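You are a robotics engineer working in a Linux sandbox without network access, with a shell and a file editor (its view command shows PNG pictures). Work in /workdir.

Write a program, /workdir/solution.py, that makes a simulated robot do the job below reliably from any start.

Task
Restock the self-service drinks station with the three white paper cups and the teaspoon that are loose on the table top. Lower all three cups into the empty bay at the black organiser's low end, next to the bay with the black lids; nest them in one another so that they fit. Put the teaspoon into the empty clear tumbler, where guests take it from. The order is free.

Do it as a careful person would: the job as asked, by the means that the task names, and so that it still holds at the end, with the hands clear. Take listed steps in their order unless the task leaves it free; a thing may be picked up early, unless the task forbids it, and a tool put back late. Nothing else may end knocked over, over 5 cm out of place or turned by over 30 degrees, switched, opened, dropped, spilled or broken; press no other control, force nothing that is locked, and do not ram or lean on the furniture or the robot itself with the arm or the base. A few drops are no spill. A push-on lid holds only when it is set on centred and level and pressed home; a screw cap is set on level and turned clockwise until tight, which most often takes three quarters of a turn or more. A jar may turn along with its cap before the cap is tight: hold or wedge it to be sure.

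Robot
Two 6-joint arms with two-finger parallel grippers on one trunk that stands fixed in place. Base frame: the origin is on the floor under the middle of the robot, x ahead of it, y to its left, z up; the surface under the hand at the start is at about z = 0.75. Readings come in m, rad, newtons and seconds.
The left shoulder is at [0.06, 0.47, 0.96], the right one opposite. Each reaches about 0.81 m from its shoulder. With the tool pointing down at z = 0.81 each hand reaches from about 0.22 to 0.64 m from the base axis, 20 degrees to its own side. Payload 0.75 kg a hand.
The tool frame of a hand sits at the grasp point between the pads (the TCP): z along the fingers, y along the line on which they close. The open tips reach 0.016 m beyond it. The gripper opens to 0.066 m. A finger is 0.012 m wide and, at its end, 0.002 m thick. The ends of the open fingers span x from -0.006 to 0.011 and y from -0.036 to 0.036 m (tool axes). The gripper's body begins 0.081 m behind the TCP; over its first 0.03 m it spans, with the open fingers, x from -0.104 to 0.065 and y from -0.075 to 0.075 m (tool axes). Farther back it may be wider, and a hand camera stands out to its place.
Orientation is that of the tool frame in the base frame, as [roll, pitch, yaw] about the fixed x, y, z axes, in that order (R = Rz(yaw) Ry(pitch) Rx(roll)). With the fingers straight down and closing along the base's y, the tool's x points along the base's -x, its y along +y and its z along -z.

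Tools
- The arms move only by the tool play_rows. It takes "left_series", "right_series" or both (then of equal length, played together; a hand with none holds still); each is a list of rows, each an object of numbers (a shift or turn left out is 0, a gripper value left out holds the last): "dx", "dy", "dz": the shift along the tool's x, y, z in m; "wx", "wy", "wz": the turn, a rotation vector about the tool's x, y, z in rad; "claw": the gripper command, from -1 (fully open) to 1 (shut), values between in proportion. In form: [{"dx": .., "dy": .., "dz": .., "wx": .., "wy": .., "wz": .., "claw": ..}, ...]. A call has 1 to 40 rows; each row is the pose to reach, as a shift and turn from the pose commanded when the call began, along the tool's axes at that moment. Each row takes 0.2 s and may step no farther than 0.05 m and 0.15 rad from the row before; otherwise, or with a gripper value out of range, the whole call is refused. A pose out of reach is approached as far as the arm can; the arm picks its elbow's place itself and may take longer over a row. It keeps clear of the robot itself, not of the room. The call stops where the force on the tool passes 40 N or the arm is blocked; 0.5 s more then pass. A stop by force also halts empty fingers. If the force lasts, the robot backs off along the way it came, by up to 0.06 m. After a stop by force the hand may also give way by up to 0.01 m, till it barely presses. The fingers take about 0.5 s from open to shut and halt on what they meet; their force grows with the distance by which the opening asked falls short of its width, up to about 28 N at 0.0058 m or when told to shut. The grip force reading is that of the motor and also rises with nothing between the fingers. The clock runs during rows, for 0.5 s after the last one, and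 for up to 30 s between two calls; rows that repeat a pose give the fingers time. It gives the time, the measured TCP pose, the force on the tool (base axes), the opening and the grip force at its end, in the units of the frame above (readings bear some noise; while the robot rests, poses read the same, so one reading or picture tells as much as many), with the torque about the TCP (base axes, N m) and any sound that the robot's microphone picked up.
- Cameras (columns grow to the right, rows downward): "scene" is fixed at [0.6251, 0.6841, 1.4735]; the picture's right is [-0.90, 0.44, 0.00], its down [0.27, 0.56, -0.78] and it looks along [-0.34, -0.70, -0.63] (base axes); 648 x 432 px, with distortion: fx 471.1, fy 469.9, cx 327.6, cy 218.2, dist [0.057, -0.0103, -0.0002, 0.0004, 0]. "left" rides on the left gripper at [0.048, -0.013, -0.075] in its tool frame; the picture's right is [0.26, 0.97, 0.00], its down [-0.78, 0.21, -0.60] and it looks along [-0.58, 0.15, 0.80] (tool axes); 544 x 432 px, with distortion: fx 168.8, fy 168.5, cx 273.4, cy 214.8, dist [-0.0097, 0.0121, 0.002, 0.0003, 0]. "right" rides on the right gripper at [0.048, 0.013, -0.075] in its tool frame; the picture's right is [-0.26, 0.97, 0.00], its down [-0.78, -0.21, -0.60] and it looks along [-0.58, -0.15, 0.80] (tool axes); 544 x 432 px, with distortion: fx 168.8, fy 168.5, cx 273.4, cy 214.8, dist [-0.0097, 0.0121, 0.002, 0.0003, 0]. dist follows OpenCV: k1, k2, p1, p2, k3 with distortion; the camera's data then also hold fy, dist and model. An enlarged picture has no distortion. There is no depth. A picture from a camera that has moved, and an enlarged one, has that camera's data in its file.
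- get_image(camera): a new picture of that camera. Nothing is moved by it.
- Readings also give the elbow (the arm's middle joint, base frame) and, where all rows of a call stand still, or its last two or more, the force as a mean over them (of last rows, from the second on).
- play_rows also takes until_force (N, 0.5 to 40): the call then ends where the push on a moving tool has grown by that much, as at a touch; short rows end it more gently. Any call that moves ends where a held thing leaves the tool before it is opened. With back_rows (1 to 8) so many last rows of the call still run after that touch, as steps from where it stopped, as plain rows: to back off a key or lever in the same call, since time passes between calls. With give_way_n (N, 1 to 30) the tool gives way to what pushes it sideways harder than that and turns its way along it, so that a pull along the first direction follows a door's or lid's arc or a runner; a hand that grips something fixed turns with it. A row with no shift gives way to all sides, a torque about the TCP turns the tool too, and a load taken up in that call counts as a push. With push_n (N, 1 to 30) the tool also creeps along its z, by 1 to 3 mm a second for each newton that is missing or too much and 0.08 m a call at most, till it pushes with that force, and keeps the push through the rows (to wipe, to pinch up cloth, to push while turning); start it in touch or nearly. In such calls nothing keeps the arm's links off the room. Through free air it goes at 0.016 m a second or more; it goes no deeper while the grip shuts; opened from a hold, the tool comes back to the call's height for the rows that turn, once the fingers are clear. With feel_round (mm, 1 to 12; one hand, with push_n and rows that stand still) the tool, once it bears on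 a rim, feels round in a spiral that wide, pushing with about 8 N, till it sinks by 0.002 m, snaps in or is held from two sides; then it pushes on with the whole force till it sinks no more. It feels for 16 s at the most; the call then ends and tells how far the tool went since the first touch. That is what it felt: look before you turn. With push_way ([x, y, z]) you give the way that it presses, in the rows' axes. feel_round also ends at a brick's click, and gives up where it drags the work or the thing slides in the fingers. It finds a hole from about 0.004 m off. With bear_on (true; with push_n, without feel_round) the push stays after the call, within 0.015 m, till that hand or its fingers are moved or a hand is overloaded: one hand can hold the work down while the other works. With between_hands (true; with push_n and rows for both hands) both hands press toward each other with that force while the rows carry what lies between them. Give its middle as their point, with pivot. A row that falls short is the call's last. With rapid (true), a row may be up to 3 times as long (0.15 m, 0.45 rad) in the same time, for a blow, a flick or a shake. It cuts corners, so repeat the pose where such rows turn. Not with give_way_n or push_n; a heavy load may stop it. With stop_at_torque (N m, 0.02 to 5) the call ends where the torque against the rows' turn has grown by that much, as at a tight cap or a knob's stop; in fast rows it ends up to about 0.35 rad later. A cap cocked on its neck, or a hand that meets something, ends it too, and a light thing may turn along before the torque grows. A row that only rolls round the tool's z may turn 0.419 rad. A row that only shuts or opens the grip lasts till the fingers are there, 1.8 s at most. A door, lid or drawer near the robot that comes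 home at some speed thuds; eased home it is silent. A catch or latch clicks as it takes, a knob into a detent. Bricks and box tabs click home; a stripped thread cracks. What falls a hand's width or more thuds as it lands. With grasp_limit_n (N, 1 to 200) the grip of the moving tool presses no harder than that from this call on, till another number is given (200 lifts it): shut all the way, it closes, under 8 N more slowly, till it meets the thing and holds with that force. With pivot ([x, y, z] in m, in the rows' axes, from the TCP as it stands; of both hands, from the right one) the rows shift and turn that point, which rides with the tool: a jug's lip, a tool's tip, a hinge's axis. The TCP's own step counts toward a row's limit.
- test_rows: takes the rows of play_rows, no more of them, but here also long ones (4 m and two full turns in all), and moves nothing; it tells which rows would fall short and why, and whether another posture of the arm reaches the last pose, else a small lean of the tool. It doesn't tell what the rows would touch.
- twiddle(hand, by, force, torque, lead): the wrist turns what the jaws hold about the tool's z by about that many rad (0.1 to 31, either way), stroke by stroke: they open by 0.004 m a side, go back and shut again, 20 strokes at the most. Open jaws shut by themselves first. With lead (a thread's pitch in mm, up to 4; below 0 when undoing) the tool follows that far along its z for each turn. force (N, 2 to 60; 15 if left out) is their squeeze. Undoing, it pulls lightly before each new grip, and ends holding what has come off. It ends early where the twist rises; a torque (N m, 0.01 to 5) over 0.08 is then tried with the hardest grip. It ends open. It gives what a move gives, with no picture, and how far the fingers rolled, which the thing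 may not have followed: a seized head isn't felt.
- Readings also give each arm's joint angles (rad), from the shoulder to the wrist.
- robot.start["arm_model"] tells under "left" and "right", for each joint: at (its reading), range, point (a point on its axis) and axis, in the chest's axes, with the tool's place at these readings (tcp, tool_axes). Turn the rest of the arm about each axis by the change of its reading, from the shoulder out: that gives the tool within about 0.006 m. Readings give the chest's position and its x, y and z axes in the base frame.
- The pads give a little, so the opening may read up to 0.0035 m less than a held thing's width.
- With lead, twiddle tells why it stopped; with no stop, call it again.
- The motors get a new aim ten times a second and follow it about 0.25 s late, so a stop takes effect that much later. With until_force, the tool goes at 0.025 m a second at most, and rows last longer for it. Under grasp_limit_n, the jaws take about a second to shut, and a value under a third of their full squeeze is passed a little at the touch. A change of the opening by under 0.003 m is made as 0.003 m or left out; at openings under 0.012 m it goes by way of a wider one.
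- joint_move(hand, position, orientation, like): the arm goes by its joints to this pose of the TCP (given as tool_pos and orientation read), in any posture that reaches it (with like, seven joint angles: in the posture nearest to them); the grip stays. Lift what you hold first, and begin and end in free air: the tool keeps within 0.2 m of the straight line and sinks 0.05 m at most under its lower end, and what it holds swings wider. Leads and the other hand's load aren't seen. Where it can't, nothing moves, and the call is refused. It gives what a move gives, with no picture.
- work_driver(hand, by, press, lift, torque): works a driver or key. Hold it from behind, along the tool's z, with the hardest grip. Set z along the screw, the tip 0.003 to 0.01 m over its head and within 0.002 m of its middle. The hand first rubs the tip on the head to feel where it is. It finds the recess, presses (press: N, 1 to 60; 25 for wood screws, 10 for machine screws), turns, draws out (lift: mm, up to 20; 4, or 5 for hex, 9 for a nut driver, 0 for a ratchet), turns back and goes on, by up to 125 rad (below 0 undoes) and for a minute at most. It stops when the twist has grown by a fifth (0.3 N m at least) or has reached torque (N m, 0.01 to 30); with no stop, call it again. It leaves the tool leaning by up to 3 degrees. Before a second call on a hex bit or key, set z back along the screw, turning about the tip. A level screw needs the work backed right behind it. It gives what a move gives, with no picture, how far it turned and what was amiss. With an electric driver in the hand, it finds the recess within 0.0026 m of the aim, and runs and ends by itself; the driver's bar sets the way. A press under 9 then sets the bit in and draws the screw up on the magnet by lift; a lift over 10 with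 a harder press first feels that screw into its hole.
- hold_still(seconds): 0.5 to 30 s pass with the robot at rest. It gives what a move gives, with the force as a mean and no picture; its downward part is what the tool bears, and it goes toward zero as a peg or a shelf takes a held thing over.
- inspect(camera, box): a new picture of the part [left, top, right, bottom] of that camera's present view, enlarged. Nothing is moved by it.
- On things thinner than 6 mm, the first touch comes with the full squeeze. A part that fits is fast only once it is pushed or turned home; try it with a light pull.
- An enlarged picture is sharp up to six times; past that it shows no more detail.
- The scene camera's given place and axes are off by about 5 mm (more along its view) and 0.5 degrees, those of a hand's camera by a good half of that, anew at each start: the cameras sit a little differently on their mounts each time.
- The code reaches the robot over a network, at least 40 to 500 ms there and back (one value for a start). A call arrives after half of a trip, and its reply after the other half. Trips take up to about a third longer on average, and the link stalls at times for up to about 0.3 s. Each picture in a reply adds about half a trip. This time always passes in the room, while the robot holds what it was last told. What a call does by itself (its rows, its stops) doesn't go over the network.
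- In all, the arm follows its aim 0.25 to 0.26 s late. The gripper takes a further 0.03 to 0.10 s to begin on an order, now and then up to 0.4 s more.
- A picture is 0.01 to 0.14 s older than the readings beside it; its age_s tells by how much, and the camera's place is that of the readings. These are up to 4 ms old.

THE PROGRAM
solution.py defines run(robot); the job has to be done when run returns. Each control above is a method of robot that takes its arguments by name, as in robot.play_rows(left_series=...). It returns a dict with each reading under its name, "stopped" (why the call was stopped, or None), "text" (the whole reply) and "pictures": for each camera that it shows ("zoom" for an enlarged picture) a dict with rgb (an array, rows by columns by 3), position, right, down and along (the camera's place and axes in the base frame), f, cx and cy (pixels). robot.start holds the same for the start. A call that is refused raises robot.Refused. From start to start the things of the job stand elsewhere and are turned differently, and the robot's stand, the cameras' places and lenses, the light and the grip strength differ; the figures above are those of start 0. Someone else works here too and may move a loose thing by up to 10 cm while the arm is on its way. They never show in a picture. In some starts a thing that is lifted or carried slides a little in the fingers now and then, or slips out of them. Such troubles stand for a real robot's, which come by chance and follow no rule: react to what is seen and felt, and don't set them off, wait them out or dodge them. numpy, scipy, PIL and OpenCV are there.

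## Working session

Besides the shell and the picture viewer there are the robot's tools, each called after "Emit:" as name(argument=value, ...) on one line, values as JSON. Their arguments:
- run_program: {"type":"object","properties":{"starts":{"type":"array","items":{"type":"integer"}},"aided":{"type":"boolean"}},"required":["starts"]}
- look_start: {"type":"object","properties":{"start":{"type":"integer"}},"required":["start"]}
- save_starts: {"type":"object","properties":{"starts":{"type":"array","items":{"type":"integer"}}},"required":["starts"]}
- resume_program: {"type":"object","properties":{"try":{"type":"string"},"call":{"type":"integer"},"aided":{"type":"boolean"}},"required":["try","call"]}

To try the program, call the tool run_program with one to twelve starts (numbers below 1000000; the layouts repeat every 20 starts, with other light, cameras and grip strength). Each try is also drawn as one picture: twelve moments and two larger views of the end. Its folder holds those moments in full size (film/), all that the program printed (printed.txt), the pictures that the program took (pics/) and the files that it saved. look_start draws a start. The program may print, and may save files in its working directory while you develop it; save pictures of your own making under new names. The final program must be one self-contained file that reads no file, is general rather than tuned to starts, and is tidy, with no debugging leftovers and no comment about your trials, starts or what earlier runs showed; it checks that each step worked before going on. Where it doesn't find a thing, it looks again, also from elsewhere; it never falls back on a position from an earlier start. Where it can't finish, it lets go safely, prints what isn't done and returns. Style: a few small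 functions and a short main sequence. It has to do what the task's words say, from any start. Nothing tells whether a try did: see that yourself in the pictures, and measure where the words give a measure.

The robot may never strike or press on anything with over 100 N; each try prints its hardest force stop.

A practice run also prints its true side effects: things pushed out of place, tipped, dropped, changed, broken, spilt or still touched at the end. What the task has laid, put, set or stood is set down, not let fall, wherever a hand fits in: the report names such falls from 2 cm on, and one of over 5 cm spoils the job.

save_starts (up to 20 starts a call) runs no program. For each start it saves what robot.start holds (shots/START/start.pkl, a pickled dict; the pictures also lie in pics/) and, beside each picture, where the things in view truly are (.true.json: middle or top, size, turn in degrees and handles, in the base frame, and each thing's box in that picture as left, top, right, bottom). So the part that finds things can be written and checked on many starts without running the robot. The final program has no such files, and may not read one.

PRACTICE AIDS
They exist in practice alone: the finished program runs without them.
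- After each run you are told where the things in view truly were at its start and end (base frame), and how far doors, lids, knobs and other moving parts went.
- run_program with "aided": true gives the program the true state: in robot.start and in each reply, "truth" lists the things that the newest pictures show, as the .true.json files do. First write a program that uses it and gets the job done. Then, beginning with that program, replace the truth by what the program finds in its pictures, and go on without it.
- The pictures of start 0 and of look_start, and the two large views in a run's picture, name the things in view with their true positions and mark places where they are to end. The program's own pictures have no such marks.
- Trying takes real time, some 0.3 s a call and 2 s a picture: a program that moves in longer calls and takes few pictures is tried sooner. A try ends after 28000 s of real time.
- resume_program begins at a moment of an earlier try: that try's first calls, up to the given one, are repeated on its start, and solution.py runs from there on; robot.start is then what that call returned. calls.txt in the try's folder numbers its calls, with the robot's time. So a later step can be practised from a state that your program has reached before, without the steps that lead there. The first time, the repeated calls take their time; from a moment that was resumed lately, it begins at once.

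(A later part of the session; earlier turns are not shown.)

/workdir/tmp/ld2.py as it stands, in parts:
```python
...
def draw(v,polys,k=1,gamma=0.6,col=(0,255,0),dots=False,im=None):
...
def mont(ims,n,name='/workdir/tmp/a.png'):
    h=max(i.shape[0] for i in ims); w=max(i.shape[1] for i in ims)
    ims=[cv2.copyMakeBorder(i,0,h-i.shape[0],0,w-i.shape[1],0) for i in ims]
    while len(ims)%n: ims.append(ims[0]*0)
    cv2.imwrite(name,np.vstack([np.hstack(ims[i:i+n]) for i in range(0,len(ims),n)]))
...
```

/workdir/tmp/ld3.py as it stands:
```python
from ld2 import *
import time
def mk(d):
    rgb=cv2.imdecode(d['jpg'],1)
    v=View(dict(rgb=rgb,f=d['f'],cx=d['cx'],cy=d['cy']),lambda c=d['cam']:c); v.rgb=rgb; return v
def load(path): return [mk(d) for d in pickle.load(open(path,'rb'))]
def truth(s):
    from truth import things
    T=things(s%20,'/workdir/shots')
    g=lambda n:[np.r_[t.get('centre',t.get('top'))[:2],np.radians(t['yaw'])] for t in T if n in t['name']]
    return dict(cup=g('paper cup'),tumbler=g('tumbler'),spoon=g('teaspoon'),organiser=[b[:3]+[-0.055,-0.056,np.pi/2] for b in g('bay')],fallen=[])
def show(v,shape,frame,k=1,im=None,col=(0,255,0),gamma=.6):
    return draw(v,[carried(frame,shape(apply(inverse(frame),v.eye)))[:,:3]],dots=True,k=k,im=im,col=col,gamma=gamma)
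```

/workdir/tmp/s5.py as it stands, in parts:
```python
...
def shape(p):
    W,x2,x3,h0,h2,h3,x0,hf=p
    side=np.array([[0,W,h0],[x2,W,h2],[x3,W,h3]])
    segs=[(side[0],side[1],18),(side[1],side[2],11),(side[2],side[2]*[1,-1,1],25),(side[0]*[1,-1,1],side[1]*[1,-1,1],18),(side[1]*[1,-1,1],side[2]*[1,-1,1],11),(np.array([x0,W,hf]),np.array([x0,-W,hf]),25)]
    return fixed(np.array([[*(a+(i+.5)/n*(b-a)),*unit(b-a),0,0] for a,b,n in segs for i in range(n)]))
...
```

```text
truly, at the end (base frame, m): paper cup middle [0.596, 0.212, 0.818], turned 152.0 degrees; paper cup middle [0.596, 0.212, 0.836], turned 70.0 degrees; paper cup middle [0.596, 0.212, 0.853], turned -142.0 degrees; teaspoon middle [0.601, -0.062, 0.817], turned -164.0 degrees; tumbler middle [0.588, -0.065, 0.796], turned -64.0 degrees; sponge middle [0.285, -0.77, 0.766]; cup lid middle [0.313, 0.531, 0.779], turned -115.0 degrees; cup lid middle [0.313, 0.531, 0.773], turned 178.0 degrees; cup lid middle [0.313, 0.531, 0.767], turned 110.0 degrees; plastic bag middle [0.38, 0.547, 0.773]; cup lid middle [0.44, 0.559, 0.785], turned -48.0 degrees; cup lid middle [0.44, 0.559, 0.779], turned -115.0 degrees; wooden tray middle [0.378, 0.536, 0.758], turned -89.0 degrees; cup lid middle [0.44, 0.559, 0.773], turned 177.0 degrees; cup lid middle [0.44, 0.559, 0.767], turned 110.0 degrees
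8 0.66] w 0.0061
      truth 289 play_rows teaspoon [0.252 0.026 0.785] tilt 1 yaw -90.0 [0.776, 0.794]
      truth 290 play_rows teaspoon [0.249 0.021 0.781] tilt 2 yaw -90.0 [0.771, 0.791]
      truth 291 play_rows teaspoon [0.247 0.023 0.783] tilt 2 yaw -90.0 [0.773, 0.792]
      truth 292 play_rows teaspoon [0.25  0.023 0.783] tilt 2 yaw -90.0 [0.774, 0.793]
      truth 293 play_rows teaspoon [0.249 0.022 0.759] tilt 2 yaw -90.0 [0.749, 0.768]
  grip 0.022 call 294 w 0.0221 tool [0.248 0.041 0.767] q [ 1.226  0.861  1.218  0.005  0.937 -0.418] F [-2.1, -9.3, 5.5] 0.0
[29] call 327 t 1029 cpu 25 cups [] stack [0.595 0.207 0.918] bay [0.596 0.208 0.753] tumbler [ 0.586 -0.071  0.841] spoon [0.246 0.017 0.75 ]
  choose teaspoon right q [ 1.244  0.931  1.071 -0.043  1.127 -0.394] lean 0.0 cpu 1
  [30] call 332 spoon d [  1   0   0   0   0 -25] at [0.248 0.017 0.75 ] sup [0.86 0.79] w 0.0201
  [31] call 335 spoon d [ 0  0  0  0  0 -4] at [0.248 0.017 0.75 ] sup [0.81 0.71] w 0.0201
  grip 0 call 342 w 0.0061 tool [0.249 0.04  0.767] q [ 1.239  0.934  1.066 -0.043  1.126 -0.372] F [2.7, 10.0, 7.1] 33.5
      truth 343 play_rows teaspoon [0.249 0.02  0.766] tilt 1 yaw -90.0 [0.758, 0.774]
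  [32] call 345 spoon d [ -1   1   0  15  41 -10] at [0.247 0.016 0.758] sup [0.71 0.53] w 0.0061
      truth 346 play_rows teaspoon [ 0.429 -0.005  0.952] tilt 32 yaw -129.0 [0.913, 0.992]
      truth 347 play_rows teaspoon [ 0.603 -0.061  0.924] tilt 65 yaw -165.0 [0.858, 0.991]
  [33] call 349 tumbler_rim d [0 0 0 0 0 0] at [ 0.586 -0.071  0.841] sup [0.92 0.1 ] w 0.0061
  [34] call 351 spoon d [  -1    0   -2  -79   10 -101] at [ 0.607 -0.065  0.92 ] sup [0.74 0.7 ] w 0.0061
      truth 352 play_rows teaspoon [ 0.601 -0.061  0.918] tilt 66 yaw -167.0 [0.85, 0.985]
      truth 354 play_rows teaspoon [ 0.602 -0.064  0.858] tilt 67 yaw -168.0 [0.79, 0.925]
  [35] call 356 spoon d [ 1  1  1 48 -9 70] at [ 0.608 -0.066  0.855] sup [0.73 0.61] w 0.0061
      truth 357 play_rows teaspoon [ 0.601 -0.062  0.852] tilt 65 yaw -166.0 [0.785, 0.918]
      truth 358 play_rows teaspoon [ 0.6   -0.063  0.826] tilt 65 yaw -165.0 [0.76, 0.893]
      truth 359 play_rows teaspoon [ 0.601 -0.062  0.817] tilt 53 yaw -164.0 [0.757, 0.878]
  grip 0.022 call 359 w 0.0221 tool [ 0.599 -0.068  0.851] q [ 0.799  0.873  1.317 -1.877  0.476  2.069] F [-10.1, -10.8, 7.3] 0.0
[36] call 392 t 1235 cpu 15 cups [] stack [0.595 0.207 0.918] bay [0.596 0.208 0.753] tumbler [ 0.586 -0.071  0.841] spoon None

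start 9: the program ran to its end; ended at 991 s after 340 calls; force stops 0; side effects: none; picture: runs/007_start9/film.png
truly, at the start (base frame, m): paper cup middle [0.44, 0.167, 0.815], turned -169.0 degrees; front left organiser bay top [0.596, 0.163, 0.753], turned -90.0 degrees; paper cup middle [0.424, 0.306, 0.815], turned 56.0 degrees; paper cup middle [0.276, 0.214, 0.815], turned 179.0 degrees; teaspoon middle [0.277, -0.134, 0.757], turned -113.0 degrees; tumbler middle [0.596, -0.151, 0.796], turned -166.0 degrees; cup lid middle [0.313, 0.481, 0.779], turned -115.0 degrees; cup lid middle [0.313, 0.481, 0.773], turned 178.0 degrees; cup lid middle [0.313, 0.481, 0.767], turned 110.0 degrees; plastic bag middle [0.38, 0.497, 0.773]; wooden tray middle [0.378, 0.486, 0.758], turned -90.0 degrees; cup lid middle [0.44, 0.509, 0.785], turned -48.0 degrees; cup lid middle [0.44, 0.509, 0.779], turned -115.0 degrees; cup lid middle [0.44, 0.509, 0.773], turned 177.0 degrees; cup lid middle [0.44, 0.509, 0.767], turned 110.0 degrees; cup lid middle [0.596, 0.037, 0.791], turned 120.0 degrees
truly, at the end (base frame, m): paper cup middle [0.596, 0.164, 0.818], turned 161.0 degrees; front left organiser bay top [0.596, 0.163, 0.753], turned -90.0 degrees; paper cup middle [0.597, 0.164, 0.835], turned -3.0 degrees; paper cup middle [0.597, 0.164, 0.851], turned 134.0 degrees; teaspoon middle [0.609, -0.152, 0.817], turned 177.0 degrees; tumbler middle [0.596, -0.151, 0.796], turned -166.0 degrees; sponge middle [0.285, -0.82, 0.766]; cup lid middle [0.313, 0.481, 0.779], turned -115.0 degrees; cup lid middle [0.313, 0.481, 0.773], turned 178.0 degrees; cup lid middle [0.313, 0.481, 0.767], turned 110.0 degrees; plastic bag middle [0.38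, 0.497, 0.773]
.0 [0.913, 1.044]
      truth 230 play_rows paper cup [0.595 0.164 0.983] tilt 0 yaw 134.0 [0.917, 1.048]
      truth 231 play_rows paper cup [0.598 0.163 0.886] tilt 1 yaw 134.0 [0.82, 0.951]
  [21] call 233 cup d [ 1  0  0 -3  0  0] at [0.602 0.16  0.951] sup [0.66 0.65] w 0.0008
      truth 234 play_rows paper cup [0.595 0.164 0.878] tilt 0 yaw 134.0 [0.813, 0.944]
      truth 237 play_rows paper cup [0.597 0.165 0.857] tilt 0 yaw 134.0 [0.792, 0.922]
  grip 0.022 call 240 w 0.0218 tool [0.564 0.139 0.921] q [ 0.536  0.618  1.187  0.14   0.91  -0.639] F [4.7, -2.8, -3.0] 0.1
[22] call 275 t 799 cpu 26 cups [] stack [0.601 0.161 0.915] bay [0.599 0.161 0.753] tumbler [ 0.599 -0.154  0.841] spoon [ 0.28  -0.136  0.75 ]
  choose teaspoon right q [ 1.054  0.75   1.476 -0.09   1.202 -0.082] lean 0.3 cpu 1
  [23] call 279 spoon d [  0  -1   0   0   0 -11] at [ 0.28  -0.138  0.75 ] sup [0.86 0.64] w 0.02
  [24] call 282 spoon d [1 1 0 0 0 3] at [ 0.281 -0.137  0.75 ] sup [0.97 0.62] w 0.02
  grip 0 call 285 w 0.0062 tool [ 0.291 -0.112  0.767] q [ 1.05   0.748  1.48  -0.087  1.202 -0.076] F [-1.6, -4.2, 5.7] 29.2
      truth 286 play_rows teaspoon [ 0.275 -0.137  0.762] tilt 1 yaw -112.0 [0.754, 0.771]
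  [25] call 288 spoon d [-1  1  1 37 42 -1] at [ 0.278 -0.14   0.756] sup [0.84 0.58] w 0.0062
      truth 289 play_rows teaspoon [ 0.482 -0.128  0.953] tilt 41 yaw -148.0 [0.901, 1.004]
      truth 290 play_rows teaspoon [ 0.612 -0.152  0.918] tilt 64 yaw 178.0 [0.852, 0.984]
  [26] call 292 tumbler_rim d [1 0 0 0 0 0] at [ 0.6   -0.154  0.841] sup [0.94 0.35] w 0.0062
  [27] call 294 spoon d [  1  -1  -2  11  22 -15] at [ 0.622 -0.156  0.914] sup [0.81 0.74] w 0.0062
      truth 296 play_rows teaspoon [ 0.612 -0.15   0.925] tilt 66 yaw -178.0 [0.858, 0.992]
      truth 298 play_rows teaspoon [ 0.611 -0.15   0.859] tilt 66 yaw -178.0 [0.792, 0.926]
  [28] call 300 spoon d [ 0  1  0 -5 -7 20] at [ 0.62  -0.153  0.856] sup [0.74 0.73] w 0.0062
      truth 301 play_rows teaspoon [ 0.613 -0.151  0.852] tilt 66 yaw 179.0 [0.785, 0.919]
      truth 302 play_rows teaspoon [ 0.61  -0.15   0.827] tilt 65 yaw 179.0 [0.76, 0.893]
      truth 303 play_rows teaspoon [ 0.609 -0.152  0.817] tilt 54 yaw 177.0 [0.757, 0.878]
  grip 0.022 call 303 w 0.0221 tool [ 0.615 -0.153  0.856] q [ 0.704  0.795  1.259 -1.027  0.652  1.45 ] F [-4.0, -3.7, -0.9] 0.1
[29] call 340 t 990 cpu 21 cups [] stack [0.601 0.161 0.915] bay [0.599 0.161 0.753] tumbler [ 0.599 -0.154  0.841] spoon None

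start 10: the program ran to its end; ended at 1732 s after 586 calls; force stops 2, the hardest at 40 N; side effects: stock lid broken; stock lid broken; stock lid broken; picture: runs/007_start10/film.png
truly, at the start (base frame, m): paper cup middle [0.442, 0.165, 0.815], turned 71.0 degrees; front left organiser bay top [0.596, 0.163, 0.753], turned -90.0 degrees; paper cup middle [0.372, 0.288, 0.815], turned -171.0 degrees; paper cup middle [0.243, 0.209, 0.815], turned -95.0 degrees; teaspoon middle [0.357, -0.146, 0.757], turned -20.0 degrees; tumbler middle [0.599, -0.147, 0.796], turned -20.0 degrees; cup lid middle [0.596, 0.037, 0.791], turned 120.0 degrees; cup lid middle [0.596, 0.037, 0.785], turned 30.0 degrees
truly, at the end (base frame, m): paper cup middle [0.609, 0.194, 0.812], turned 51.0 degrees; front left organiser bay top [0.635, 0.19, 0.753], turned -93.0 degrees; paper cup middle [0.596, 0.199, 0.82], turned 92.0 degrees; paper cup middle [0.626, 0.145, 0.862], turned -149.0 degrees; teaspoon middle [0.611, -0.151, 0.817], turned 161.0 degrees; tumbler middle [0.599, -0.147, 0.796], turned -20.0 degrees; sponge middle [0.285, -0.82, 0.766]; cup lid middle [0.313, 0.481, 0.779], turned -115.0 degrees; cup lid middle [0.313, 0.481, 0.773], turned 178.0 degrees; cup lid middle [0.313, 0.481, 0.767], turned 110.0 degrees; plastic bag middle [0.38, 0.497, 0.773]
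ws paper cup [0.638 0.164 0.873] tilt 44 yaw -128.0 [0.782, 0.964]
      truth 488 play_rows paper cup [0.626 0.145 0.862] tilt 54 yaw -149.0 [0.778, 0.945]
[49] call 519 t 1525 cpu 29 cups [] stack None bay [0.639 0.189 0.753] tumbler [ 0.605 -0.15   0.842] spoon [ 0.363 -0.15   0.75 ]
  choose teaspoon right q [ 0.972  0.569  1.809 -0.254  0.714 -1.631] lean 0.15 cpu 0
  [50] call 523 spoon d [-1  0  0  0  0  4] at [ 0.362 -0.15   0.75 ] sup [0.96 0.77] w 0.0202
  [51] call 526 spoon d [ 0  0  0  0  0 -3] at [ 0.363 -0.15   0.75 ] sup [0.99 0.66] w 0.0202
  grip 0 call 530 w 0.0062 tool [ 0.339 -0.141  0.767] q [ 0.972  0.572  1.806 -0.252  0.715 -1.636] F [-1.9, -1.8, 5.7] 33.1
      truth 531 play_rows teaspoon [ 0.356 -0.147  0.771] tilt 0 yaw -19.0 [0.763, 0.778]
  [52] call 533 spoon d [-1 -2  2 28 -4 10] at [ 0.362 -0.15   0.764] sup [0.77 0.69] w 0.0062
      truth 534 play_rows teaspoon [ 0.469 -0.159  0.933] tilt 31 yaw -93.0 [0.914, 0.952]
      truth 535 play_rows teaspoon [ 0.614 -0.149  0.923] tilt 66 yaw 162.0 [0.856, 0.99]
  [53] call 537 tumbler_rim d [0 0 0 0 0 0] at [ 0.605 -0.15   0.842] sup [0.9  0.17] w 0.0062
  [54] call 539 spoon d [  0   1   0  28 -21  57] at [ 0.627 -0.153  0.92 ] sup [0.82 0.77] w 0.0062
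      truth 540 play_rows teaspoon [ 0.614 -0.149  0.927] tilt 65 yaw 163.0 [0.86, 0.993]
      truth 541 play_rows teaspoon [ 0.612 -0.153  0.917] tilt 65 yaw 166.0 [0.851, 0.984]
      truth 542 play_rows teaspoon [ 0.618 -0.148  0.93 ] tilt 66 yaw 163.0 [0.863, 0.996]
      truth 544 play_rows teaspoon [ 0.611 -0.15   0.853] tilt 65 yaw 165.0 [0.786, 0.919]
  [55] call 546 spoon d [  1  -1  -1 -17   9 -36] at [ 0.625 -0.155  0.85 ] sup [0.79 0.71] w 0.0062
      truth 547 play_rows teaspoon [ 0.609 -0.15   0.846] tilt 65 yaw 165.0 [0.78, 0.912]
      truth 548 play_rows teaspoon [ 0.611 -0.153  0.846] tilt 65 yaw 165.0 [0.779, 0.912]
      truth 549 play_rows teaspoon [ 0.612 -0.154  0.849] tilt 66 yaw 165.0 [0.782, 0.915]
      truth 550 play_rows teaspoon [ 0.614 -0.151  0.853] tilt 66 yaw 164.0 [0.787, 0.92]
      truth 551 play_rows teaspoon [ 0.612 -0.15   0.828] tilt 66 yaw 163.0 [0.761, 0.894]
      truth 552 play_rows teaspoon [ 0.611 -0.151  0.817] tilt 53 yaw 161.0 [0.757, 0.878]
  grip 0.022 call 552 w 0.0221 tool [ 0.621 -0.153  0.854] q [ 0.762  0.873  1.196 -1.238  0.827  1.809] F [0.6, 1.8, 4.9] 0.0
[56] call 586 t 1730 cpu 23 cups [] stack None bay [0.639 0.189 0.753] tumbler [ 0.605 -0.15   0.842] spoon None

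start 11: the program ran to its end; ended at 2006 s after 625 calls; force stops 0; side effects: none; picture: runs/007_start11/film.png
truly, at the start (base frame, m): paper cup middle [0.452, 0.123, 0.815], turned 128.0 degrees; front left organiser bay top [0.596, 0.163, 0.753], turned -90.0 degrees; paper cup middle [0.396, 0.271, 0.815], turned 172.0 degrees; paper cup middle [0.257, 0.218, 0.815], turned 153.0 degrees; teaspoon middle [0.391, -0.103, 0.757], turned -176.0 degrees; tumbler middle [0.524, -0.186, 0.796], turned 73.0 degrees; cup lid middle [0.313, 0.481, 0.779], turned -115.0 degrees; cup lid middle [0.313, 0.481, 0.773], turned 178.0 degrees; cup lid middle [0.313, 0.481, 0.767], turned 110.0 degrees; plastic bag middle [0.38, 0.497, 0.773]; wooden tray middle [0.378, 0.486, 0.758], turned -90.0 degrees; cup lid middle [0.44, 0.509, 0.785], turned -48.0 degrees; cup lid middle [0.44, 0.509, 0.779], turned -115.0 degrees; cup lid middle [0.44, 0.509, 0.773], turned 177.0 degrees; cup lid middle [0.44, 0.509, 0.767], turned 110.0 degrees; cup lid middle [0.596, 0.037, 0.791], turned 120.0 degrees
truly, at the end (base frame, m): paper cup middle [0.597, 0.161, 0.818], turned 112.0 degrees; front left organiser bay top [0.596, 0.163, 0.753], turned -90.0 degrees; paper cup middle [0.596, 0.16, 0.834], turned 112.0 degrees; paper cup middle [0.597, 0.16, 0.85], turned 108.0 degrees; teaspoon middle [0.538, -0.189, 0.817], turned 161.0 degrees; tumbler middle [0.525, -0.186, 0.796], turned 73.0 degrees; sponge middle [0.285, -0.82, 0.766]; cup lid middle [0.313, 0.481, 0.779], turned -115.0 degrees; cup lid middle [0.313, 0.481, 0.773], turned 178.0 degrees; cup lid middle [0.313, 0.481, 0.767], turned 110.0 degrees; plastic bag middle [0.38,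 0.497, 0.773]
06.0 [0.86, 0.99]
  [49] call 538 tumbler_rim d [ 0  0 -1  0  0  0] at [ 0.521 -0.192  0.84 ] sup [0.65 0.08] w 0.0059
not there
      truth 539 play_rows teaspoon [ 0.412 -0.123  0.948] tilt 27 yaw -142.0 [0.932, 0.964]
      truth 540 play_rows teaspoon [ 0.393 -0.102  0.792] tilt 6 yaw 179.0 [0.778, 0.806]
  [50] call 542 spoon d [ 0  0  3  7 48 -7] at [ 0.39  -0.107  0.784] sup [0.57 0.39] w 0.0059
      truth 545 play_rows teaspoon [ 0.396 -0.102  0.793] tilt 3 yaw 180.0 [0.783, 0.803]
  [51] call 547 spoon d [ 0  0  1 16 -5  2] at [ 0.394 -0.107  0.785] sup [0.57 0.53] w 0.0059
  grip 0.022 call 550 w 0.0219 tool [ 0.411 -0.11   0.767] q [0.802 0.708 1.514 0.01  0.767 0.88 ] F [-0.8, 0.6, 6.0] 0.1
[52] call 585 t 1879 cpu 32 cups [] stack [0.594 0.155 0.913] bay [0.592 0.159 0.753] tumbler [ 0.521 -0.192  0.84 ] spoon [ 0.393 -0.109  0.75 ]
  choose teaspoon right q [ 0.837  0.724  1.479 -0.11   0.813  0.978] lean 0.15 cpu 0
  [53] call 589 spoon d [ 0  0  0  0  0 -1] at [ 0.392 -0.109  0.75 ] sup [0.95 0.86] w 0.0197
  [54] call 592 spoon d [-1  0  0  0  0 -5] at [ 0.391 -0.108  0.75 ] sup [0.83 0.45] w 0.0197
  grip 0 call 601 w 0.0062 tool [ 0.411 -0.109  0.768] q [ 0.838  0.721  1.485 -0.107  0.814  0.981] F [6.2, 5.2, -1.2] 32.0
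      truth 604 inspect teaspoon [ 0.396 -0.103  0.774] tilt 1 yaw 179.0 [0.766, 0.782]
  [55] call 604 spoon d [  1   0   0 -35 -34  -6] at [ 0.393 -0.108  0.765] sup [0.56 0.44] w 0.0062
      truth 605 play_rows teaspoon [ 0.501 -0.191  0.964] tilt 44 yaw 165.0 [0.909, 1.018]
      truth 606 play_rows teaspoon [ 0.539 -0.192  0.925] tilt 65 yaw 165.0 [0.859, 0.991]
  [56] call 608 tumbler_rim d [0 0 0 0 0 0] at [ 0.522 -0.192  0.84 ] sup [0.93 0.  ] w 0.0062
  [57] call 610 spoon d [ 0  0 -1 40 13 75] at [ 0.543 -0.199  0.92 ] sup [0.74 0.62] w 0.0062
      truth 611 play_rows teaspoon [ 0.539 -0.192  0.92 ] tilt 66 yaw 166.0 [0.853, 0.987]
      truth 612 play_rows teaspoon [ 0.539 -0.19   0.858] tilt 66 yaw 165.0 [0.791, 0.925]
  [58] call 614 spoon d [ 1  0  0  3 -5 10] at [ 0.543 -0.196  0.854] sup [0.73 0.61] w 0.0062
      truth 615 play_rows teaspoon [ 0.539 -0.191  0.85 ] tilt 66 yaw 166.0 [0.783, 0.917]
      truth 616 play_rows teaspoon [ 0.541 -0.189  0.832] tilt 66 yaw 165.0 [0.765, 0.899]
      truth 620 play_rows teaspoon [ 0.538 -0.188  0.818] tilt 54 yaw 162.0 [0.757, 0.878]
  grip 0.022 call 620 w 0.0216 tool [ 0.534 -0.192  0.851] q [ 0.853  0.763  1.658 -1.625  1.075  2.391] F [-0.5, 2.0, 15.3] 0.1
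```

```bash
cd /workdir/runs; for s in 0 1 2 3 4 5 6 7 8 9 10 11; do echo "== $s"; grep -E "^\[|not there|^the |^no |Trace" 007_start$s/printed.txt | sed -e 's/array//g; s/ \+/ /g; s/, 1\. \]/]/g; s/cpu [0-9]* //; s/, /,/g' | cut -c1-215; done
```

```text
== 0
[1] call 71 t 226 cups [([0.418,0.314,0.879]),([0.244,0.209,0.879]),([0.446,0.171,0.879])] stack None bay [0.589 0.163 0.753] tumbler [ 0.473 -0.199 0.841] spoon [ 0.344 -0.041 0.75 ]
[8] call 134 t 415 cups [([0.418,0.314,0.879]),([0.244,0.209,0.879])] stack [0.588 0.161 0.881] bay [0.589 0.163 0.753] tumbler [ 0.473 -0.198 0.841] spoon [ 0.344 -0.04 0.75 ]
[15] call 199 t 605 cups [([0.244,0.209,0.879])] stack [0.596 0.152 0.896] bay [0.589 0.163 0.753] tumbler [ 0.473 -0.198 0.841] spoon [ 0.344 -0.04 0.75 ]
[22] call 266 t 807 cups [] stack [0.595 0.152 0.913] bay [0.589 0.163 0.753] tumbler [ 0.473 -0.198 0.841] spoon [ 0.344 -0.04 0.75 ]
the right arm stopped: stopped in row 8 (right hand): the held thing left the tool; the commanded pose is now the measured one
[26] call 315 t 975 cups [] stack [0.595 0.152 0.913] bay [0.589 0.163 0.753] tumbler [ 0.473 -0.198 0.841] spoon [ 0.359 -0.047 0.75 ]
[33] call 383 t 1178 cups [] stack [0.595 0.152 0.913] bay [0.589 0.163 0.753] tumbler [ 0.478 -0.197 0.841] spoon None
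== 1
[1] call 70 t 232 cups [([0.289,0.234,0.879]),([0.347,0.364,0.879]),([0.443,0.179,0.88 ])] stack None bay [0.596 0.214 0.753] tumbler [ 0.593 -0.121 0.84 ] spoon [ 0.267 -0.05 0.75 ]
[8] call 134 t 426 cups [([0.289,0.234,0.879]),([0.347,0.364,0.878]),([0.596,0.213,0.885])] stack None bay [0.595 0.088 0.753] tumbler [ 0.593 -0.121 0.84 ] spoon [ 0.267 -0.05 0.75 ]
the left arm stopped: stopped in row 5 (left hand): the force on the tool passed its limit at 40 N (the readings are from after the stop); the commanded pose is now the measured one
[17] call 217 t 645 cups [([0.289,0.234,0.879]),([0.347,0.364,0.879])] stack [0.597 0.212 0.882] bay [0.595 0.214 0.753] tumbler [ 0.593 -0.121 0.84 ] spoon [ 0.267 -0.051 0.75 ]
not there
[19] call 252 t 795 cups [([0.293,0.145,0.879]),([0.347,0.364,0.879]),([0.598,0.212,0.885])] stack None bay [0.595 0.088 0.753] tumbler [ 0.593 -0.121 0.84 ] spoon [ 0.267 -0.051 0.75 ]
the left arm stopped: stopped in row 2 (left hand): the force on the tool passed its limit at 40 N (the readings are from after the stop); the commanded pose is now the measured one
[27] call 327 t 1004 cups [([0.293,0.145,0.879]),([0.347,0.364,0.878]),([0.602,0.212,0.885])] stack None bay [0.595 0.088 0.753] tumbler [ 0.593 -0.121 0.84 ] spoon [ 0.267 -0.05 0.75 ]
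the left arm stopped: stopped in row 6 (left hand): the force on the tool passed its limit at 40 N (the readings are from after the stop); the commanded pose is now the measured one
the left arm stopped: stopped in row 17 (left hand): the force on the tool passed its limit at 40 N (the readings are from after the stop); the commanded pose is now the measured one
== 2
[1] call 70 t 217 cups [([0.412,0.368,0.879]),([0.388,0.23 ,0.879]),([0.248,0.245,0.879])] stack None bay [0.59 0.208 0.753] tumbler [ 0.495 -0.205 0.84 ] spoon [ 0.231 -0.016 0.75 ]
[8] call 133 t 398 cups [([0.412,0.368,0.879]),([0.248,0.245,0.879])] stack [0.59 0.208 0.885] bay [0.589 0.208 0.753] tumbler [ 0.495 -0.205 0.84 ] spoon [ 0.231 -0.016 0.75 ]
[15] call 196 t 578 cups [([0.248,0.246,0.879])] stack [0.589 0.207 0.897] bay [0.59 0.208 0.753] tumbler [ 0.495 -0.205 0.84 ] spoon [ 0.231 -0.016 0.75 ]
[22] call 264 t 770 cups [] stack [0.589 0.206 0.913] bay [0.589 0.208 0.753] tumbler [ 0.495 -0.205 0.84 ] spoon [ 0.231 -0.016 0.75 ]
no hand can bring the teaspoon to its place
== 3
[1] call 70 t 237 cups [([0.393,0.129,0.88 ]),([0.413,0.284,0.88 ]),([0.256,0.261,0.88 ])] stack None bay [0.596 0.163 0.753] tumbler [ 0.595 -0.138 0.842] spoon [ 0.285 -0.119 0.75 ]
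[8] call 134 t 437 cups [([0.413,0.285,0.881]),([0.256,0.261,0.88 ])] stack [0.597 0.16 0.883] bay [0.597 0.163 0.753] tumbler [ 0.595 -0.138 0.842] spoon [ 0.285 -0.119 0.75 ]
[15] call 199 t 637 cups [([0.256,0.261,0.879])] stack [0.597 0.16 0.901] bay [0.596 0.163 0.753] tumbler [ 0.595 -0.138 0.842] spoon [ 0.284 -0.119 0.75 ]
[22] call 259 t 834 cups [] stack [0.598 0.159 0.917] bay [0.597 0.163 0.753] tumbler [ 0.595 -0.138 0.842] spoon [ 0.285 -0.119 0.75 ]
[29] call 326 t 1040 cups [] stack [0.598 0.159 0.917] bay [0.596 0.163 0.753] tumbler [ 0.595 -0.138 0.842] spoon None
== 4
[1] call 66 t 218 cups [([0.248,0.195,0.878]),([0.42 ,0.276,0.878]),([0.471,0.151,0.878])] stack None bay [0.595 0.161 0.753] tumbler [ 0.548 -0.244 0.841] spoon [0.439 0.036 0.75 ]
[8] call 128 t 398 cups [([0.248,0.195,0.878]),([0.42 ,0.276,0.878])] stack [0.593 0.162 0.882] bay [0.594 0.161 0.753] tumbler [ 0.548 -0.244 0.841] spoon [0.439 0.036 0.75 ]
[15] call 185 t 573 cups [([0.248,0.195,0.878])] stack [0.593 0.161 0.899] bay [0.594 0.161 0.753] tumbler [ 0.548 -0.244 0.841] spoon [0.439 0.036 0.75 ]
[22] call 250 t 766 cups [] stack [0.592 0.16 0.916] bay [0.594 0.161 0.753] tumbler [ 0.548 -0.244 0.841] spoon [0.439 0.036 0.75 ]
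[29] call 308 t 946 cups [] stack [0.592 0.16 0.916] bay [0.594 0.161 0.753] tumbler [ 0.548 -0.244 0.841] spoon None
== 5
[1] call 70 t 237 cups [([0.425,0.284,0.871]),([0.277,0.205,0.875]),([0.431,0.141,0.88 ])] stack None bay None tumbler [ 0.59 -0.104 0.839] spoon [ 0.365 -0.045 0.75 ]
not there
[4] call 108 t 392 cups [([0.425,0.283,0.873]),([0.277,0.205,0.875]),([0.431,0.14 ,0.88 ])] stack None bay None tumbler [ 0.59 -0.104 0.839] spoon [ 0.441 -0.054 0.75 ]
not there
[11] call 171 t 595 cups [([0.277,0.205,0.875]),([0.425,0.283,0.873]),([0.431,0.141,0.88 ])] stack None bay None tumbler [ 0.59 -0.104 0.84 ] spoon [ 0.44 -0.05 0.75]
not there
[17] call 223 t 778 cups [([0.425,0.283,0.873]),([0.277,0.205,0.875])] stack None bay None tumbler [ 0.59 -0.104 0.839] spoon [ 0.439 -0.05 0.75 ]
[24] call 290 t 991 cups [([0.431,0.141,0.88 ]),([0.277,0.205,0.875]),([0.425,0.282,0.874])] stack None bay None tumbler [ 0.59 -0.105 0.839] spoon None
== 6
[1] call 70 t 233 cups [([0.399,0.338,0.879]),([0.254,0.249,0.879]),([0.446,0.214,0.879])] stack None bay [0.594 0.211 0.753] tumbler [ 0.468 -0.13 0.841] spoon [0.408 0.066 0.75 ]
not there
[3] call 105 t 384 cups [([0.485,0.293,0.879]),([0.399,0.338,0.879]),([0.254,0.249,0.879])] stack None bay [0.595 0.212 0.753] tumbler [ 0.468 -0.13 0.841] spoon [0.408 0.066 0.75 ]
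[10] call 168 t 580 cups [([0.399,0.338,0.879]),([0.254,0.249,0.879])] stack [0.598 0.206 0.886] bay [0.594 0.211 0.753] tumbler [ 0.468 -0.13 0.841] spoon [0.408 0.067 0.75 ]
[17] call 233 t 778 cups [([0.254,0.249,0.879])] stack [0.605 0.202 0.898] bay [0.594 0.211 0.753] tumbler [ 0.468 -0.13 0.841] spoon [0.408 0.067 0.75 ]
[24] call 300 t 983 cups [] stack [0.606 0.202 0.914] bay [0.594 0.211 0.753] tumbler [ 0.468 -0.13 0.841] spoon [0.408 0.067 0.75 ]
the left arm stopped: stopped in row 6 (left hand): the held thing left the tool; the commanded pose is now the measured one
[28] call 349 t 1153 cups [] stack [0.606 0.202 0.914] bay [0.594 0.211 0.753] tumbler [ 0.468 -0.13 0.841] spoon [0.409 0.08 0.75 ]
[35] call 414 t 1360 cups [] stack [0.606 0.203 0.914] bay [0.594 0.211 0.753] tumbler [ 0.468 -0.13 0.841] spoon None
== 7
[1] call 76 t 248 cups [([0.29 ,0.231,0.879]),([0.419,0.33 ,0.879]),([0.46 ,0.197,0.879])] stack None bay [0.596 0.211 0.753] tumbler [ 0.565 -0.049 0.841] spoon [0.301 0.139 0.75 ]
[8] call 141 t 456 cups [([0.29 ,0.231,0.878]),([0.419,0.33 ,0.879])] stack [0.597 0.211 0.884] bay [0.596 0.211 0.753] tumbler [ 0.565 -0.049 0.841] spoon [0.3 0.139 0.75 ]
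[15] call 210 t 671 cups [([0.29 ,0.231,0.879])] stack [0.597 0.21 0.899] bay [0.596 0.211 0.753] tumbler [ 0.565 -0.049 0.841] spoon [0.3 0.139 0.75 ]
[22] call 271 t 880 cups [] stack [0.597 0.21 0.915] bay [0.596 0.211 0.753] tumbler [ 0.565 -0.049 0.841] spoon [0.3 0.139 0.75 ]
the left arm stopped: stopped in row 2 (left hand): the force on the tool passed its limit at 40 N (the readings are from after the stop); the commanded pose is now the measured one
the left arm stopped: stopped in row 3 (left hand): the force on the tool passed its limit at 40 N (the readings are from after the stop); the commanded pose is now the measured one
== 8
[1] call 70 t 227 cups [([0.47 ,0.202,0.879]),([0.423,0.341,0.879]),([0.246,0.264,0.879])] stack None bay [0.596 0.208 0.753] tumbler [ 0.586 -0.071 0.841] spoon [0.248 0.019 0.75 ]
[8] call 131 t 411 cups [([0.423,0.341,0.879]),([0.246,0.264,0.879])] stack [0.596 0.206 0.882] bay [0.596 0.208 0.753] tumbler [ 0.586 -0.071 0.841] spoon [0.248 0.019 0.75 ]
[15] call 194 t 598 cups [([0.246,0.263,0.88 ])] stack [0.595 0.207 0.9 ] bay [0.596 0.209 0.753] tumbler [ 0.586 -0.071 0.841] spoon [0.248 0.019 0.75 ]
[22] call 256 t 795 cups [] stack [0.595 0.207 0.918] bay [0.596 0.208 0.753] tumbler [ 0.586 -0.071 0.841] spoon [0.248 0.019 0.75 ]
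not there
[29] call 327 t 1029 cups [] stack [0.595 0.207 0.918] bay [0.596 0.208 0.753] tumbler [ 0.586 -0.071 0.841] spoon [0.246 0.017 0.75 ]
[36] call 392 t 1235 cups [] stack [0.595 0.207 0.918] bay [0.596 0.208 0.753] tumbler [ 0.586 -0.071 0.841] spoon None
== 9
[1] call 73 t 222 cups [([0.28 ,0.211,0.879]),([0.428,0.303,0.879]),([0.444,0.164,0.879])] stack None bay [0.599 0.161 0.753] tumbler [ 0.599 -0.154 0.841] spoon [ 0.28 -0.136 0.75 ]
[8] call 137 t 410 cups [([0.28 ,0.211,0.879]),([0.428,0.303,0.879])] stack [0.599 0.162 0.882] bay [0.599 0.161 0.753] tumbler [ 0.599 -0.154 0.841] spoon [ 0.28 -0.136 0.75 ]
[15] call 208 t 603 cups [([0.28 ,0.211,0.88 ])] stack [0.6 0.16 0.9 ] bay [0.599 0.161 0.753] tumbler [ 0.599 -0.154 0.841] spoon [ 0.28 -0.136 0.75 ]
[22] call 275 t 799 cups [] stack [0.601 0.161 0.915] bay [0.599 0.161 0.753] tumbler [ 0.599 -0.154 0.841] spoon [ 0.28 -0.136 0.75 ]
[29] call 340 t 990 cups [] stack [0.601 0.161 0.915] bay [0.599 0.161 0.753] tumbler [ 0.599 -0.154 0.841] spoon None
== 10
[1] call 71 t 230 cups [([0.377,0.285,0.88 ]),([0.248,0.206,0.88 ]),([0.447,0.162,0.879])] stack None bay [0.601 0.161 0.753] tumbler [ 0.605 -0.15 0.842] spoon [ 0.363 -0.151 0.75 ]
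[8] call 135 t 422 cups [([0.377,0.286,0.88 ]),([0.248,0.206,0.88 ])] stack [0.601 0.16 0.882] bay [0.601 0.161 0.753] tumbler [ 0.605 -0.15 0.842] spoon [ 0.363 -0.15 0.75 ]
[15] call 203 t 622 cups [([0.248,0.206,0.88 ]),([0.6 ,0.161,0.898])] stack None bay [0.601 0.035 0.753] tumbler [ 0.605 -0.15 0.842] spoon [ 0.363 -0.15 0.75 ]
the left arm stopped: stopped in row 5 (left hand): the force on the tool passed its limit at 40 N (the readings are from after the stop); the commanded pose is now the measured one
[24] call 286 t 847 cups [([0.248,0.206,0.88 ])] stack None bay [0.601 0.161 0.753] tumbler [ 0.605 -0.15 0.842] spoon [ 0.363 -0.151 0.75 ]
not there
[33] call 361 t 1072 cups [([0.247,0.206,0.88 ])] stack None bay [0.601 0.035 0.753] tumbler [ 0.605 -0.15 0.842] spoon [ 0.363 -0.15 0.75 ]
the left arm stopped: stopped in row 11 (left hand): the force on the tool passed its limit at 40 N (the readings are from after the stop); the commanded pose is now the measured one
[42] call 448 t 1316 cups [([0.256,0.187,0.88 ])] stack None bay [0.601 0.161 0.753] tumbler [ 0.605 -0.15 0.842] spoon [ 0.363 -0.151 0.75 ]
[49] call 519 t 1525 cups [] stack None bay [0.639 0.189 0.753] tumbler [ 0.605 -0.15 0.842] spoon [ 0.363 -0.15 0.75 ]
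[56] call 586 t 1730 cups [] stack None bay [0.639 0.189 0.753] tumbler [ 0.605 -0.15 0.842] spoon None
== 11
[1] call 76 t 234 cups [([0.449,0.117,0.879]),([0.393,0.265,0.879]),([0.254,0.212,0.879])] stack None bay [0.592 0.159 0.753] tumbler [ 0.521 -0.192 0.841] spoon [ 0.389 -0.108 0.75 ]
[8] call 140 t 429 cups [([0.393,0.266,0.879]),([0.254,0.212,0.879])] stack [0.594 0.158 0.882] bay [0.592 0.159 0.753] tumbler [ 0.521 -0.192 0.84 ] spoon [ 0.39 -0.108 0.75 ]
not there
[10] call 178 t 580 cups [([0.254,0.212,0.879]),([0.439,0.228,0.879])] stack [0.593 0.158 0.882] bay [0.592 0.159 0.753] tumbler [ 0.521 -0.191 0.84 ] spoon [ 0.389 -0.108 0.75 ]
[17] call 242 t 775 cups [([0.254,0.212,0.879])] stack [0.594 0.156 0.898] bay [0.592 0.159 0.753] tumbler [ 0.521 -0.192 0.841] spoon [ 0.39 -0.108 0.75 ]
[24] call 307 t 976 cups [] stack [0.594 0.155 0.913] bay [0.592 0.159 0.753] tumbler [ 0.521 -0.192 0.84 ] spoon [ 0.389 -0.108 0.75 ]
not there
[31] call 376 t 1201 cups [] stack [0.594 0.155 0.913] bay [0.592 0.158 0.753] tumbler [ 0.521 -0.192 0.84 ] spoon [ 0.389 -0.108 0.75 ]
not there
[38] call 446 t 1428 cups [] stack [0.594 0.155 0.913] bay [0.592 0.159 0.753] tumbler [ 0.521 -0.192 0.84 ] spoon [ 0.392 -0.109 0.75 ]
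not there
[45] call 519 t 1660 cups [] stack [0.594 0.155 0.913] bay [0.592 0.159 0.753] tumbler [ 0.521 -0.191 0.84 ] spoon [ 0.393 -0.108 0.75 ]
not there
[52] call 585 t 1879 cups [] stack [0.594 0.155 0.913] bay [0.592 0.159 0.753] tumbler [ 0.521 -0.192 0.84 ] spoon [ 0.393 -0.109 0.75 ]
```

```bash
cd /workdir/runs; for s in 0 1 2 3 4 5 6 7 8 9 10 11; do d=007_start$s; echo $s $(ls $d/pics/*.png | wc -l) $(stat -c %y $d/001_survey.pkl | cut -c12-19) $(stat -c %y $(ls $d/*.pkl | tail -1) | cut -c12-19) $(stat -c %y $d/printed.txt | cut -c12-19) $(stat -c %y $(ls $d/pics/*.png | head -1) | cut -c12-19) $(stat -c %y $(ls $d/pics/*.png | tail -1) | cut -c12-19); done; du -sh 007_start3 .; df -h /workdir | tail -1; head -5 007_start3/calls.txt | cut -c1-200; nproc; free -g
```

```text
0 161 12:31:46 13:01:13 13:01:13 00:00:00 00:00:00
1 149 12:30:38 13:07:01 13:08:42 00:00:00 00:00:00
2 115 12:32:32 12:51:18 12:51:18 00:00:00 00:00:00
3 141 12:30:38 12:55:34 12:55:34 00:00:00 00:00:00
4 129 12:32:25 12:56:51 12:56:51 00:00:00 00:00:00
5 131 12:32:45 13:02:07 13:02:07 00:00:00 00:00:00
6 177 12:32:16 13:07:59 13:07:59 00:00:00 00:00:00
7 140 12:33:24 12:55:33 12:55:45 00:00:00 00:00:00
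8 167 12:29:50 12:59:26 12:59:26 00:00:00 00:00:00
9 156 12:31:25 12:56:15 12:56:15 00:00:00 00:00:00
10 231 12:32:02 13:58:59 13:58:59 00:00:00 00:00:00
11 277 12:30:52 13:23:23 13:23:40 00:00:00 00:00:00
57M	007_start3
1.3G	.
/dev/vda        252G  2.8G   79G   4% /
1 2.3 s joint_move
2 5.6 s joint_move
3 5.8 s inspect
4 6.3 s inspect
5 6.7 s inspect
2
               total        used        free      shared  buff/cache   available
Mem:               3           0           3           0           0           3
Swap:              0           0           0
```

```bash
cd /workdir/runs; sed -n '/\[22\]/,$p' 007_start0/printed.txt | head -24 | cut -c1-260; echo; sed -n '1,/\[8\]/p' 007_start6/printed.txt | cut -c1-200 | head -14; echo;  sed -n '/\[24\]/,/\[28\]/p' 007_start6/printed.txt | cut -c1-200
```

```text
[22] call 266 t 807 cpu 24 cups [] stack [0.595 0.152 0.913] bay [0.589 0.163 0.753] tumbler [ 0.473 -0.198  0.841] spoon [ 0.344 -0.04   0.75 ]
  choose teaspoon right q [ 0.991  0.806  1.321 -0.161  0.939  1.115] lean 0.15 cpu 0
  [23] call 271 spoon d [-1  0  0  0  0  8] at [ 0.343 -0.04   0.75 ] sup [0.87 0.87] w 0.0204
  [24] call 274 spoon d [ 0  0  0  0  0 -6] at [ 0.343 -0.04   0.75 ] sup [0.86 0.83] w 0.0204
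  grip 0 call 277 w 0.0059 tool [ 0.363 -0.042  0.767] q [ 0.993  0.807  1.326 -0.163  0.931  1.116] F [-2.5, -2.4, 4.6] 28.0
      truth 278 play_rows teaspoon [ 0.35  -0.044  0.763] tilt 1 yaw 176.0 [0.755, 0.77]
  [25] call 280 spoon d [  1   1   2  77  -9 -12] at [ 0.342 -0.042  0.756] sup [0.75 0.66] w 0.0059
   STOP 281 stopped in row 8 (right hand): the held thing left the tool; the commanded pose is now the measured one | t: 867.7 left_tool_pos: [0.1965, 0.7004, 1.1289] left_orientation: [3.081, 0.047, -2.115] left_ft_force: [-0.1, -0.9, 0.1] left_torque: [0.01,
      truth 281 play_rows teaspoon [ 0.369 -0.047  0.757] tilt 13 yaw 177.0 [0.747, 0.768]
the right arm stopped: stopped in row 8 (right hand): the held thing left the tool; the commanded pose is now the measured one
[26] call 315 t 975 cpu 28 cups [] stack [0.595 0.152 0.913] bay [0.589 0.163 0.753] tumbler [ 0.473 -0.198  0.841] spoon [ 0.359 -0.047  0.75 ]
  choose teaspoon right q [ 0.959  0.813  1.307 -0.153  0.935  1.027] lean 0.15 cpu 0
  [27] call 320 spoon d [6 1 0 0 0 4] at [ 0.365 -0.046  0.75 ] sup [0.69 0.65] w 0.02
  [28] call 323 spoon d [ -4   0   0   0   0 -20] at [ 0.361 -0.046  0.75 ] sup [0.73 0.66] w 0.02
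  grip 0 call 329 w 0.0059 tool [ 0.382 -0.045  0.768] q [ 0.958  0.821  1.292 -0.154  0.933  1.044] F [8.8, 10.2, 0.2] 28.4
      truth 330 play_rows teaspoon [ 0.367 -0.049  0.763] tilt 11 yaw 176.0 [0.753, 0.773]
  [29] call 332 spoon d [  1   2   1 270 -16 -48] at [ 0.36  -0.046  0.756] sup [0.66 0.64] w 0.0059
      truth 333 play_rows teaspoon [ 0.458 -0.164  0.959] tilt 39 yaw 166.0 [0.91, 1.008]
      truth 334 play_rows teaspoon [ 0.496 -0.198  0.925] tilt 67 yaw 178.0 [0.857, 0.993]
  [30] call 336 tumbler_rim d [ 0 -3 -3  0  0  0] at [ 0.473 -0.202  0.839] sup [0.92 0.  ] w 0.0056
  [31] call 338 spoon d [ -1   2   0  72 -17 138] at [ 0.493 -0.197  0.922] sup [0.82 0.71] w 0.0056
      truth 339 play_rows teaspoon [ 0.496 -0.204  0.919] tilt 65 yaw 179.0 [0.852, 0.985]
      truth 341 play_rows teaspoon [ 0.497 -0.202  0.854] tilt 66 yaw -178.0 [0.787, 0.921]
  [32] call 343 spoon d [ 0  0  1 14 13 -4] at [ 0.494 -0.202  0.851] sup [0.77 0.73] w 0.0056

      truth 1 joint_move paper cup [0.447 0.216 0.815] tilt 0 yaw 161.0 [0.75, 0.88]
      truth 1 joint_move front left organiser bay [0.596 0.213 0.753] tilt None yaw -90.0 None
      truth 1 joint_move paper cup [0.4   0.34  0.815] tilt 0 yaw -90.0 [0.75, 0.88]
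      truth 1 joint_move paper cup [0.255 0.25  0.815] tilt 0 yaw -12.0 [0.75, 0.88]
      truth 1 joint_move teaspoon [0.409 0.068 0.757] tilt 0 yaw -107.0 [0.75, 0.764]
      truth 1 joint_move tumbler [ 0.471 -0.128  0.796] tilt 0 yaw -84.0 [0.75, 0.842]
[1] call 70 t 233 cpu 26 cups [array([0.399, 0.338, 0.879, 1.   ]), array([0.254, 0.249, 0.879, 1.   ]), array([0.446, 0.214, 0.879, 1.   ])] stack None bay [0.594 0.211 0.753] tumbler [ 0.468 -0.13  
  choose cup left q [ 0.785  0.342  1.799 -0.446  0.708  0.865] lean 0.45 cpu 2
      truth 72 play_rows paper cup [0.486 0.295 0.815] tilt 0 yaw 160.0 [0.75, 0.88]
  [2] call 74 cup d [ -2   3   1 -13  14   0] at [0.444 0.217 0.881] sup [0.17 0.06] w 0.0279
not there
[3] call 105 t 384 cpu 30 cups [array([0.485, 0.293, 0.879, 1.   ]), array([0.399, 0.338, 0.879, 1.   ]), array([0.254, 0.249, 0.879, 1.   ])] stack None bay [0.595 0.212 0.753] tumbler [ 0.468 -0.13 
  choose cup left q [ 0.601  0.354  1.778 -0.466  0.746  0.948] lean 0.45 cpu 2
  [4] call 109 cup d [0 0 0 0 2 0] at [0.485 0.294 0.88 ] sup [0.95 0.93] w 0.0279

[24] call 300 t 983 cpu 22 cups [] stack [0.606 0.202 0.914] bay [0.594 0.211 0.753] tumbler [ 0.468 -0.13   0.841] spoon [0.408 0.067 0.75 ]
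  choose teaspoon left q [0.757 0.786 1.365 0.186 0.926 1.979] lean 0.15 cpu 1
  [25] call 304 spoon d [-1  1  0  0  0  4] at [0.407 0.068 0.75 ] sup [0.88 0.83] w 0.0198
  [26] call 307 spoon d [ 0  0  0  0  0 -2] at [0.407 0.067 0.75 ] sup [0.87 0.18] w 0.0198
  grip 0 call 313 w 0.006 tool [0.413 0.091 0.766] q [0.757 0.782 1.378 0.192 0.917 1.979] F [4.3, -4.9, 7.0] 33.2
      truth 314 play_rows teaspoon [0.408 0.068 0.768] tilt 12 yaw -108.0 [0.746, 0.789]
  [27] call 316 spoon d [   0    2   -8  121 -108   -1] at [0.407 0.069 0.756] sup [0.82 0.08] w 0.0063
   STOP 317 stopped in row 6 (left hand): the held thing left the tool; the commanded pose is now the measured one | t: 1045.0 left_tool_pos: [0.4161, 0.0936, 0.8333] left_orientation: [3.133, -0.167,
      truth 317 play_rows teaspoon [0.41  0.081 0.757] tilt 5 yaw -107.0 [0.749, 0.765]
the left arm stopped: stopped in row 6 (left hand): the held thing left the tool; the commanded pose is now the measured one
[28] call 349 t 1153 cpu 26 cups [] stack [0.606 0.202 0.914] bay [0.594 0.211 0.753] tumbler [ 0.468 -0.13   0.841] spoon [0.409 0.08  0.75 ]
```

```bash
cd /workdir/runs; ls 007_start0/film | head -20; sed -n '340,352p' 007_start0/calls.txt; cd ../tmp; cat > v1.py <<'E'
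from ld3 import *
def L(path):
    d=pickle.load(open(path,'rb')); d['views']=[mk(x) for x in d['views']]; return d
import glob
def G(run,n): return L(glob.glob(f'/workdir/runs/{run}/{n:03d}_*.pkl')[0])
if __name__=='__main__':
    ims=[]
    for a in sys.argv[1:]:
        r,s,n=a.split(':'); run=f'{int(r):03d}_start{s}'; d=G(run,int(n))
        name=os.path.basename(glob.glob(f'/workdir/runs/{run}/{int(n):03d}_*.pkl')[0])[4:-4]
        for v in d['views']:
            ims.append(show(v,globals()[name],d['new']) if 'new' in d else draw(v,[]))
    ims=[cv2.resize(i,None,fx=380/i.shape[0],fy=380/i.shape[0],interpolation=cv2.INTER_AREA) for i in ims]
    mont(ims,4 if len(ims)>4 else 2)
E
python v1.py 7:0:30 7:0:31 7:0:32 7:11:49
```

```text
00_0s.png
01_36s.png
02_66s.png
03_118s.png
04_186s.png
05_265s.png
06_332s.png
07_415s.png
08_543s.png
09_766s.png
10_950s.png
11_1179s.png
340 1058.3 s play_rows
341 1061.2 s play_rows
342 1061.3 s inspect
343 1061.5 s inspect
344 1062.8 s play_rows
345 1063.9 s play_rows
346 1066.1 s play_rows
347 1067.6 s play_rows
348 1069.3 s play_rows
349 1070.7 s play_rows
350 1072.4 s play_rows
351 1074.5 s play_rows
352 1078.6 s play_rows
```

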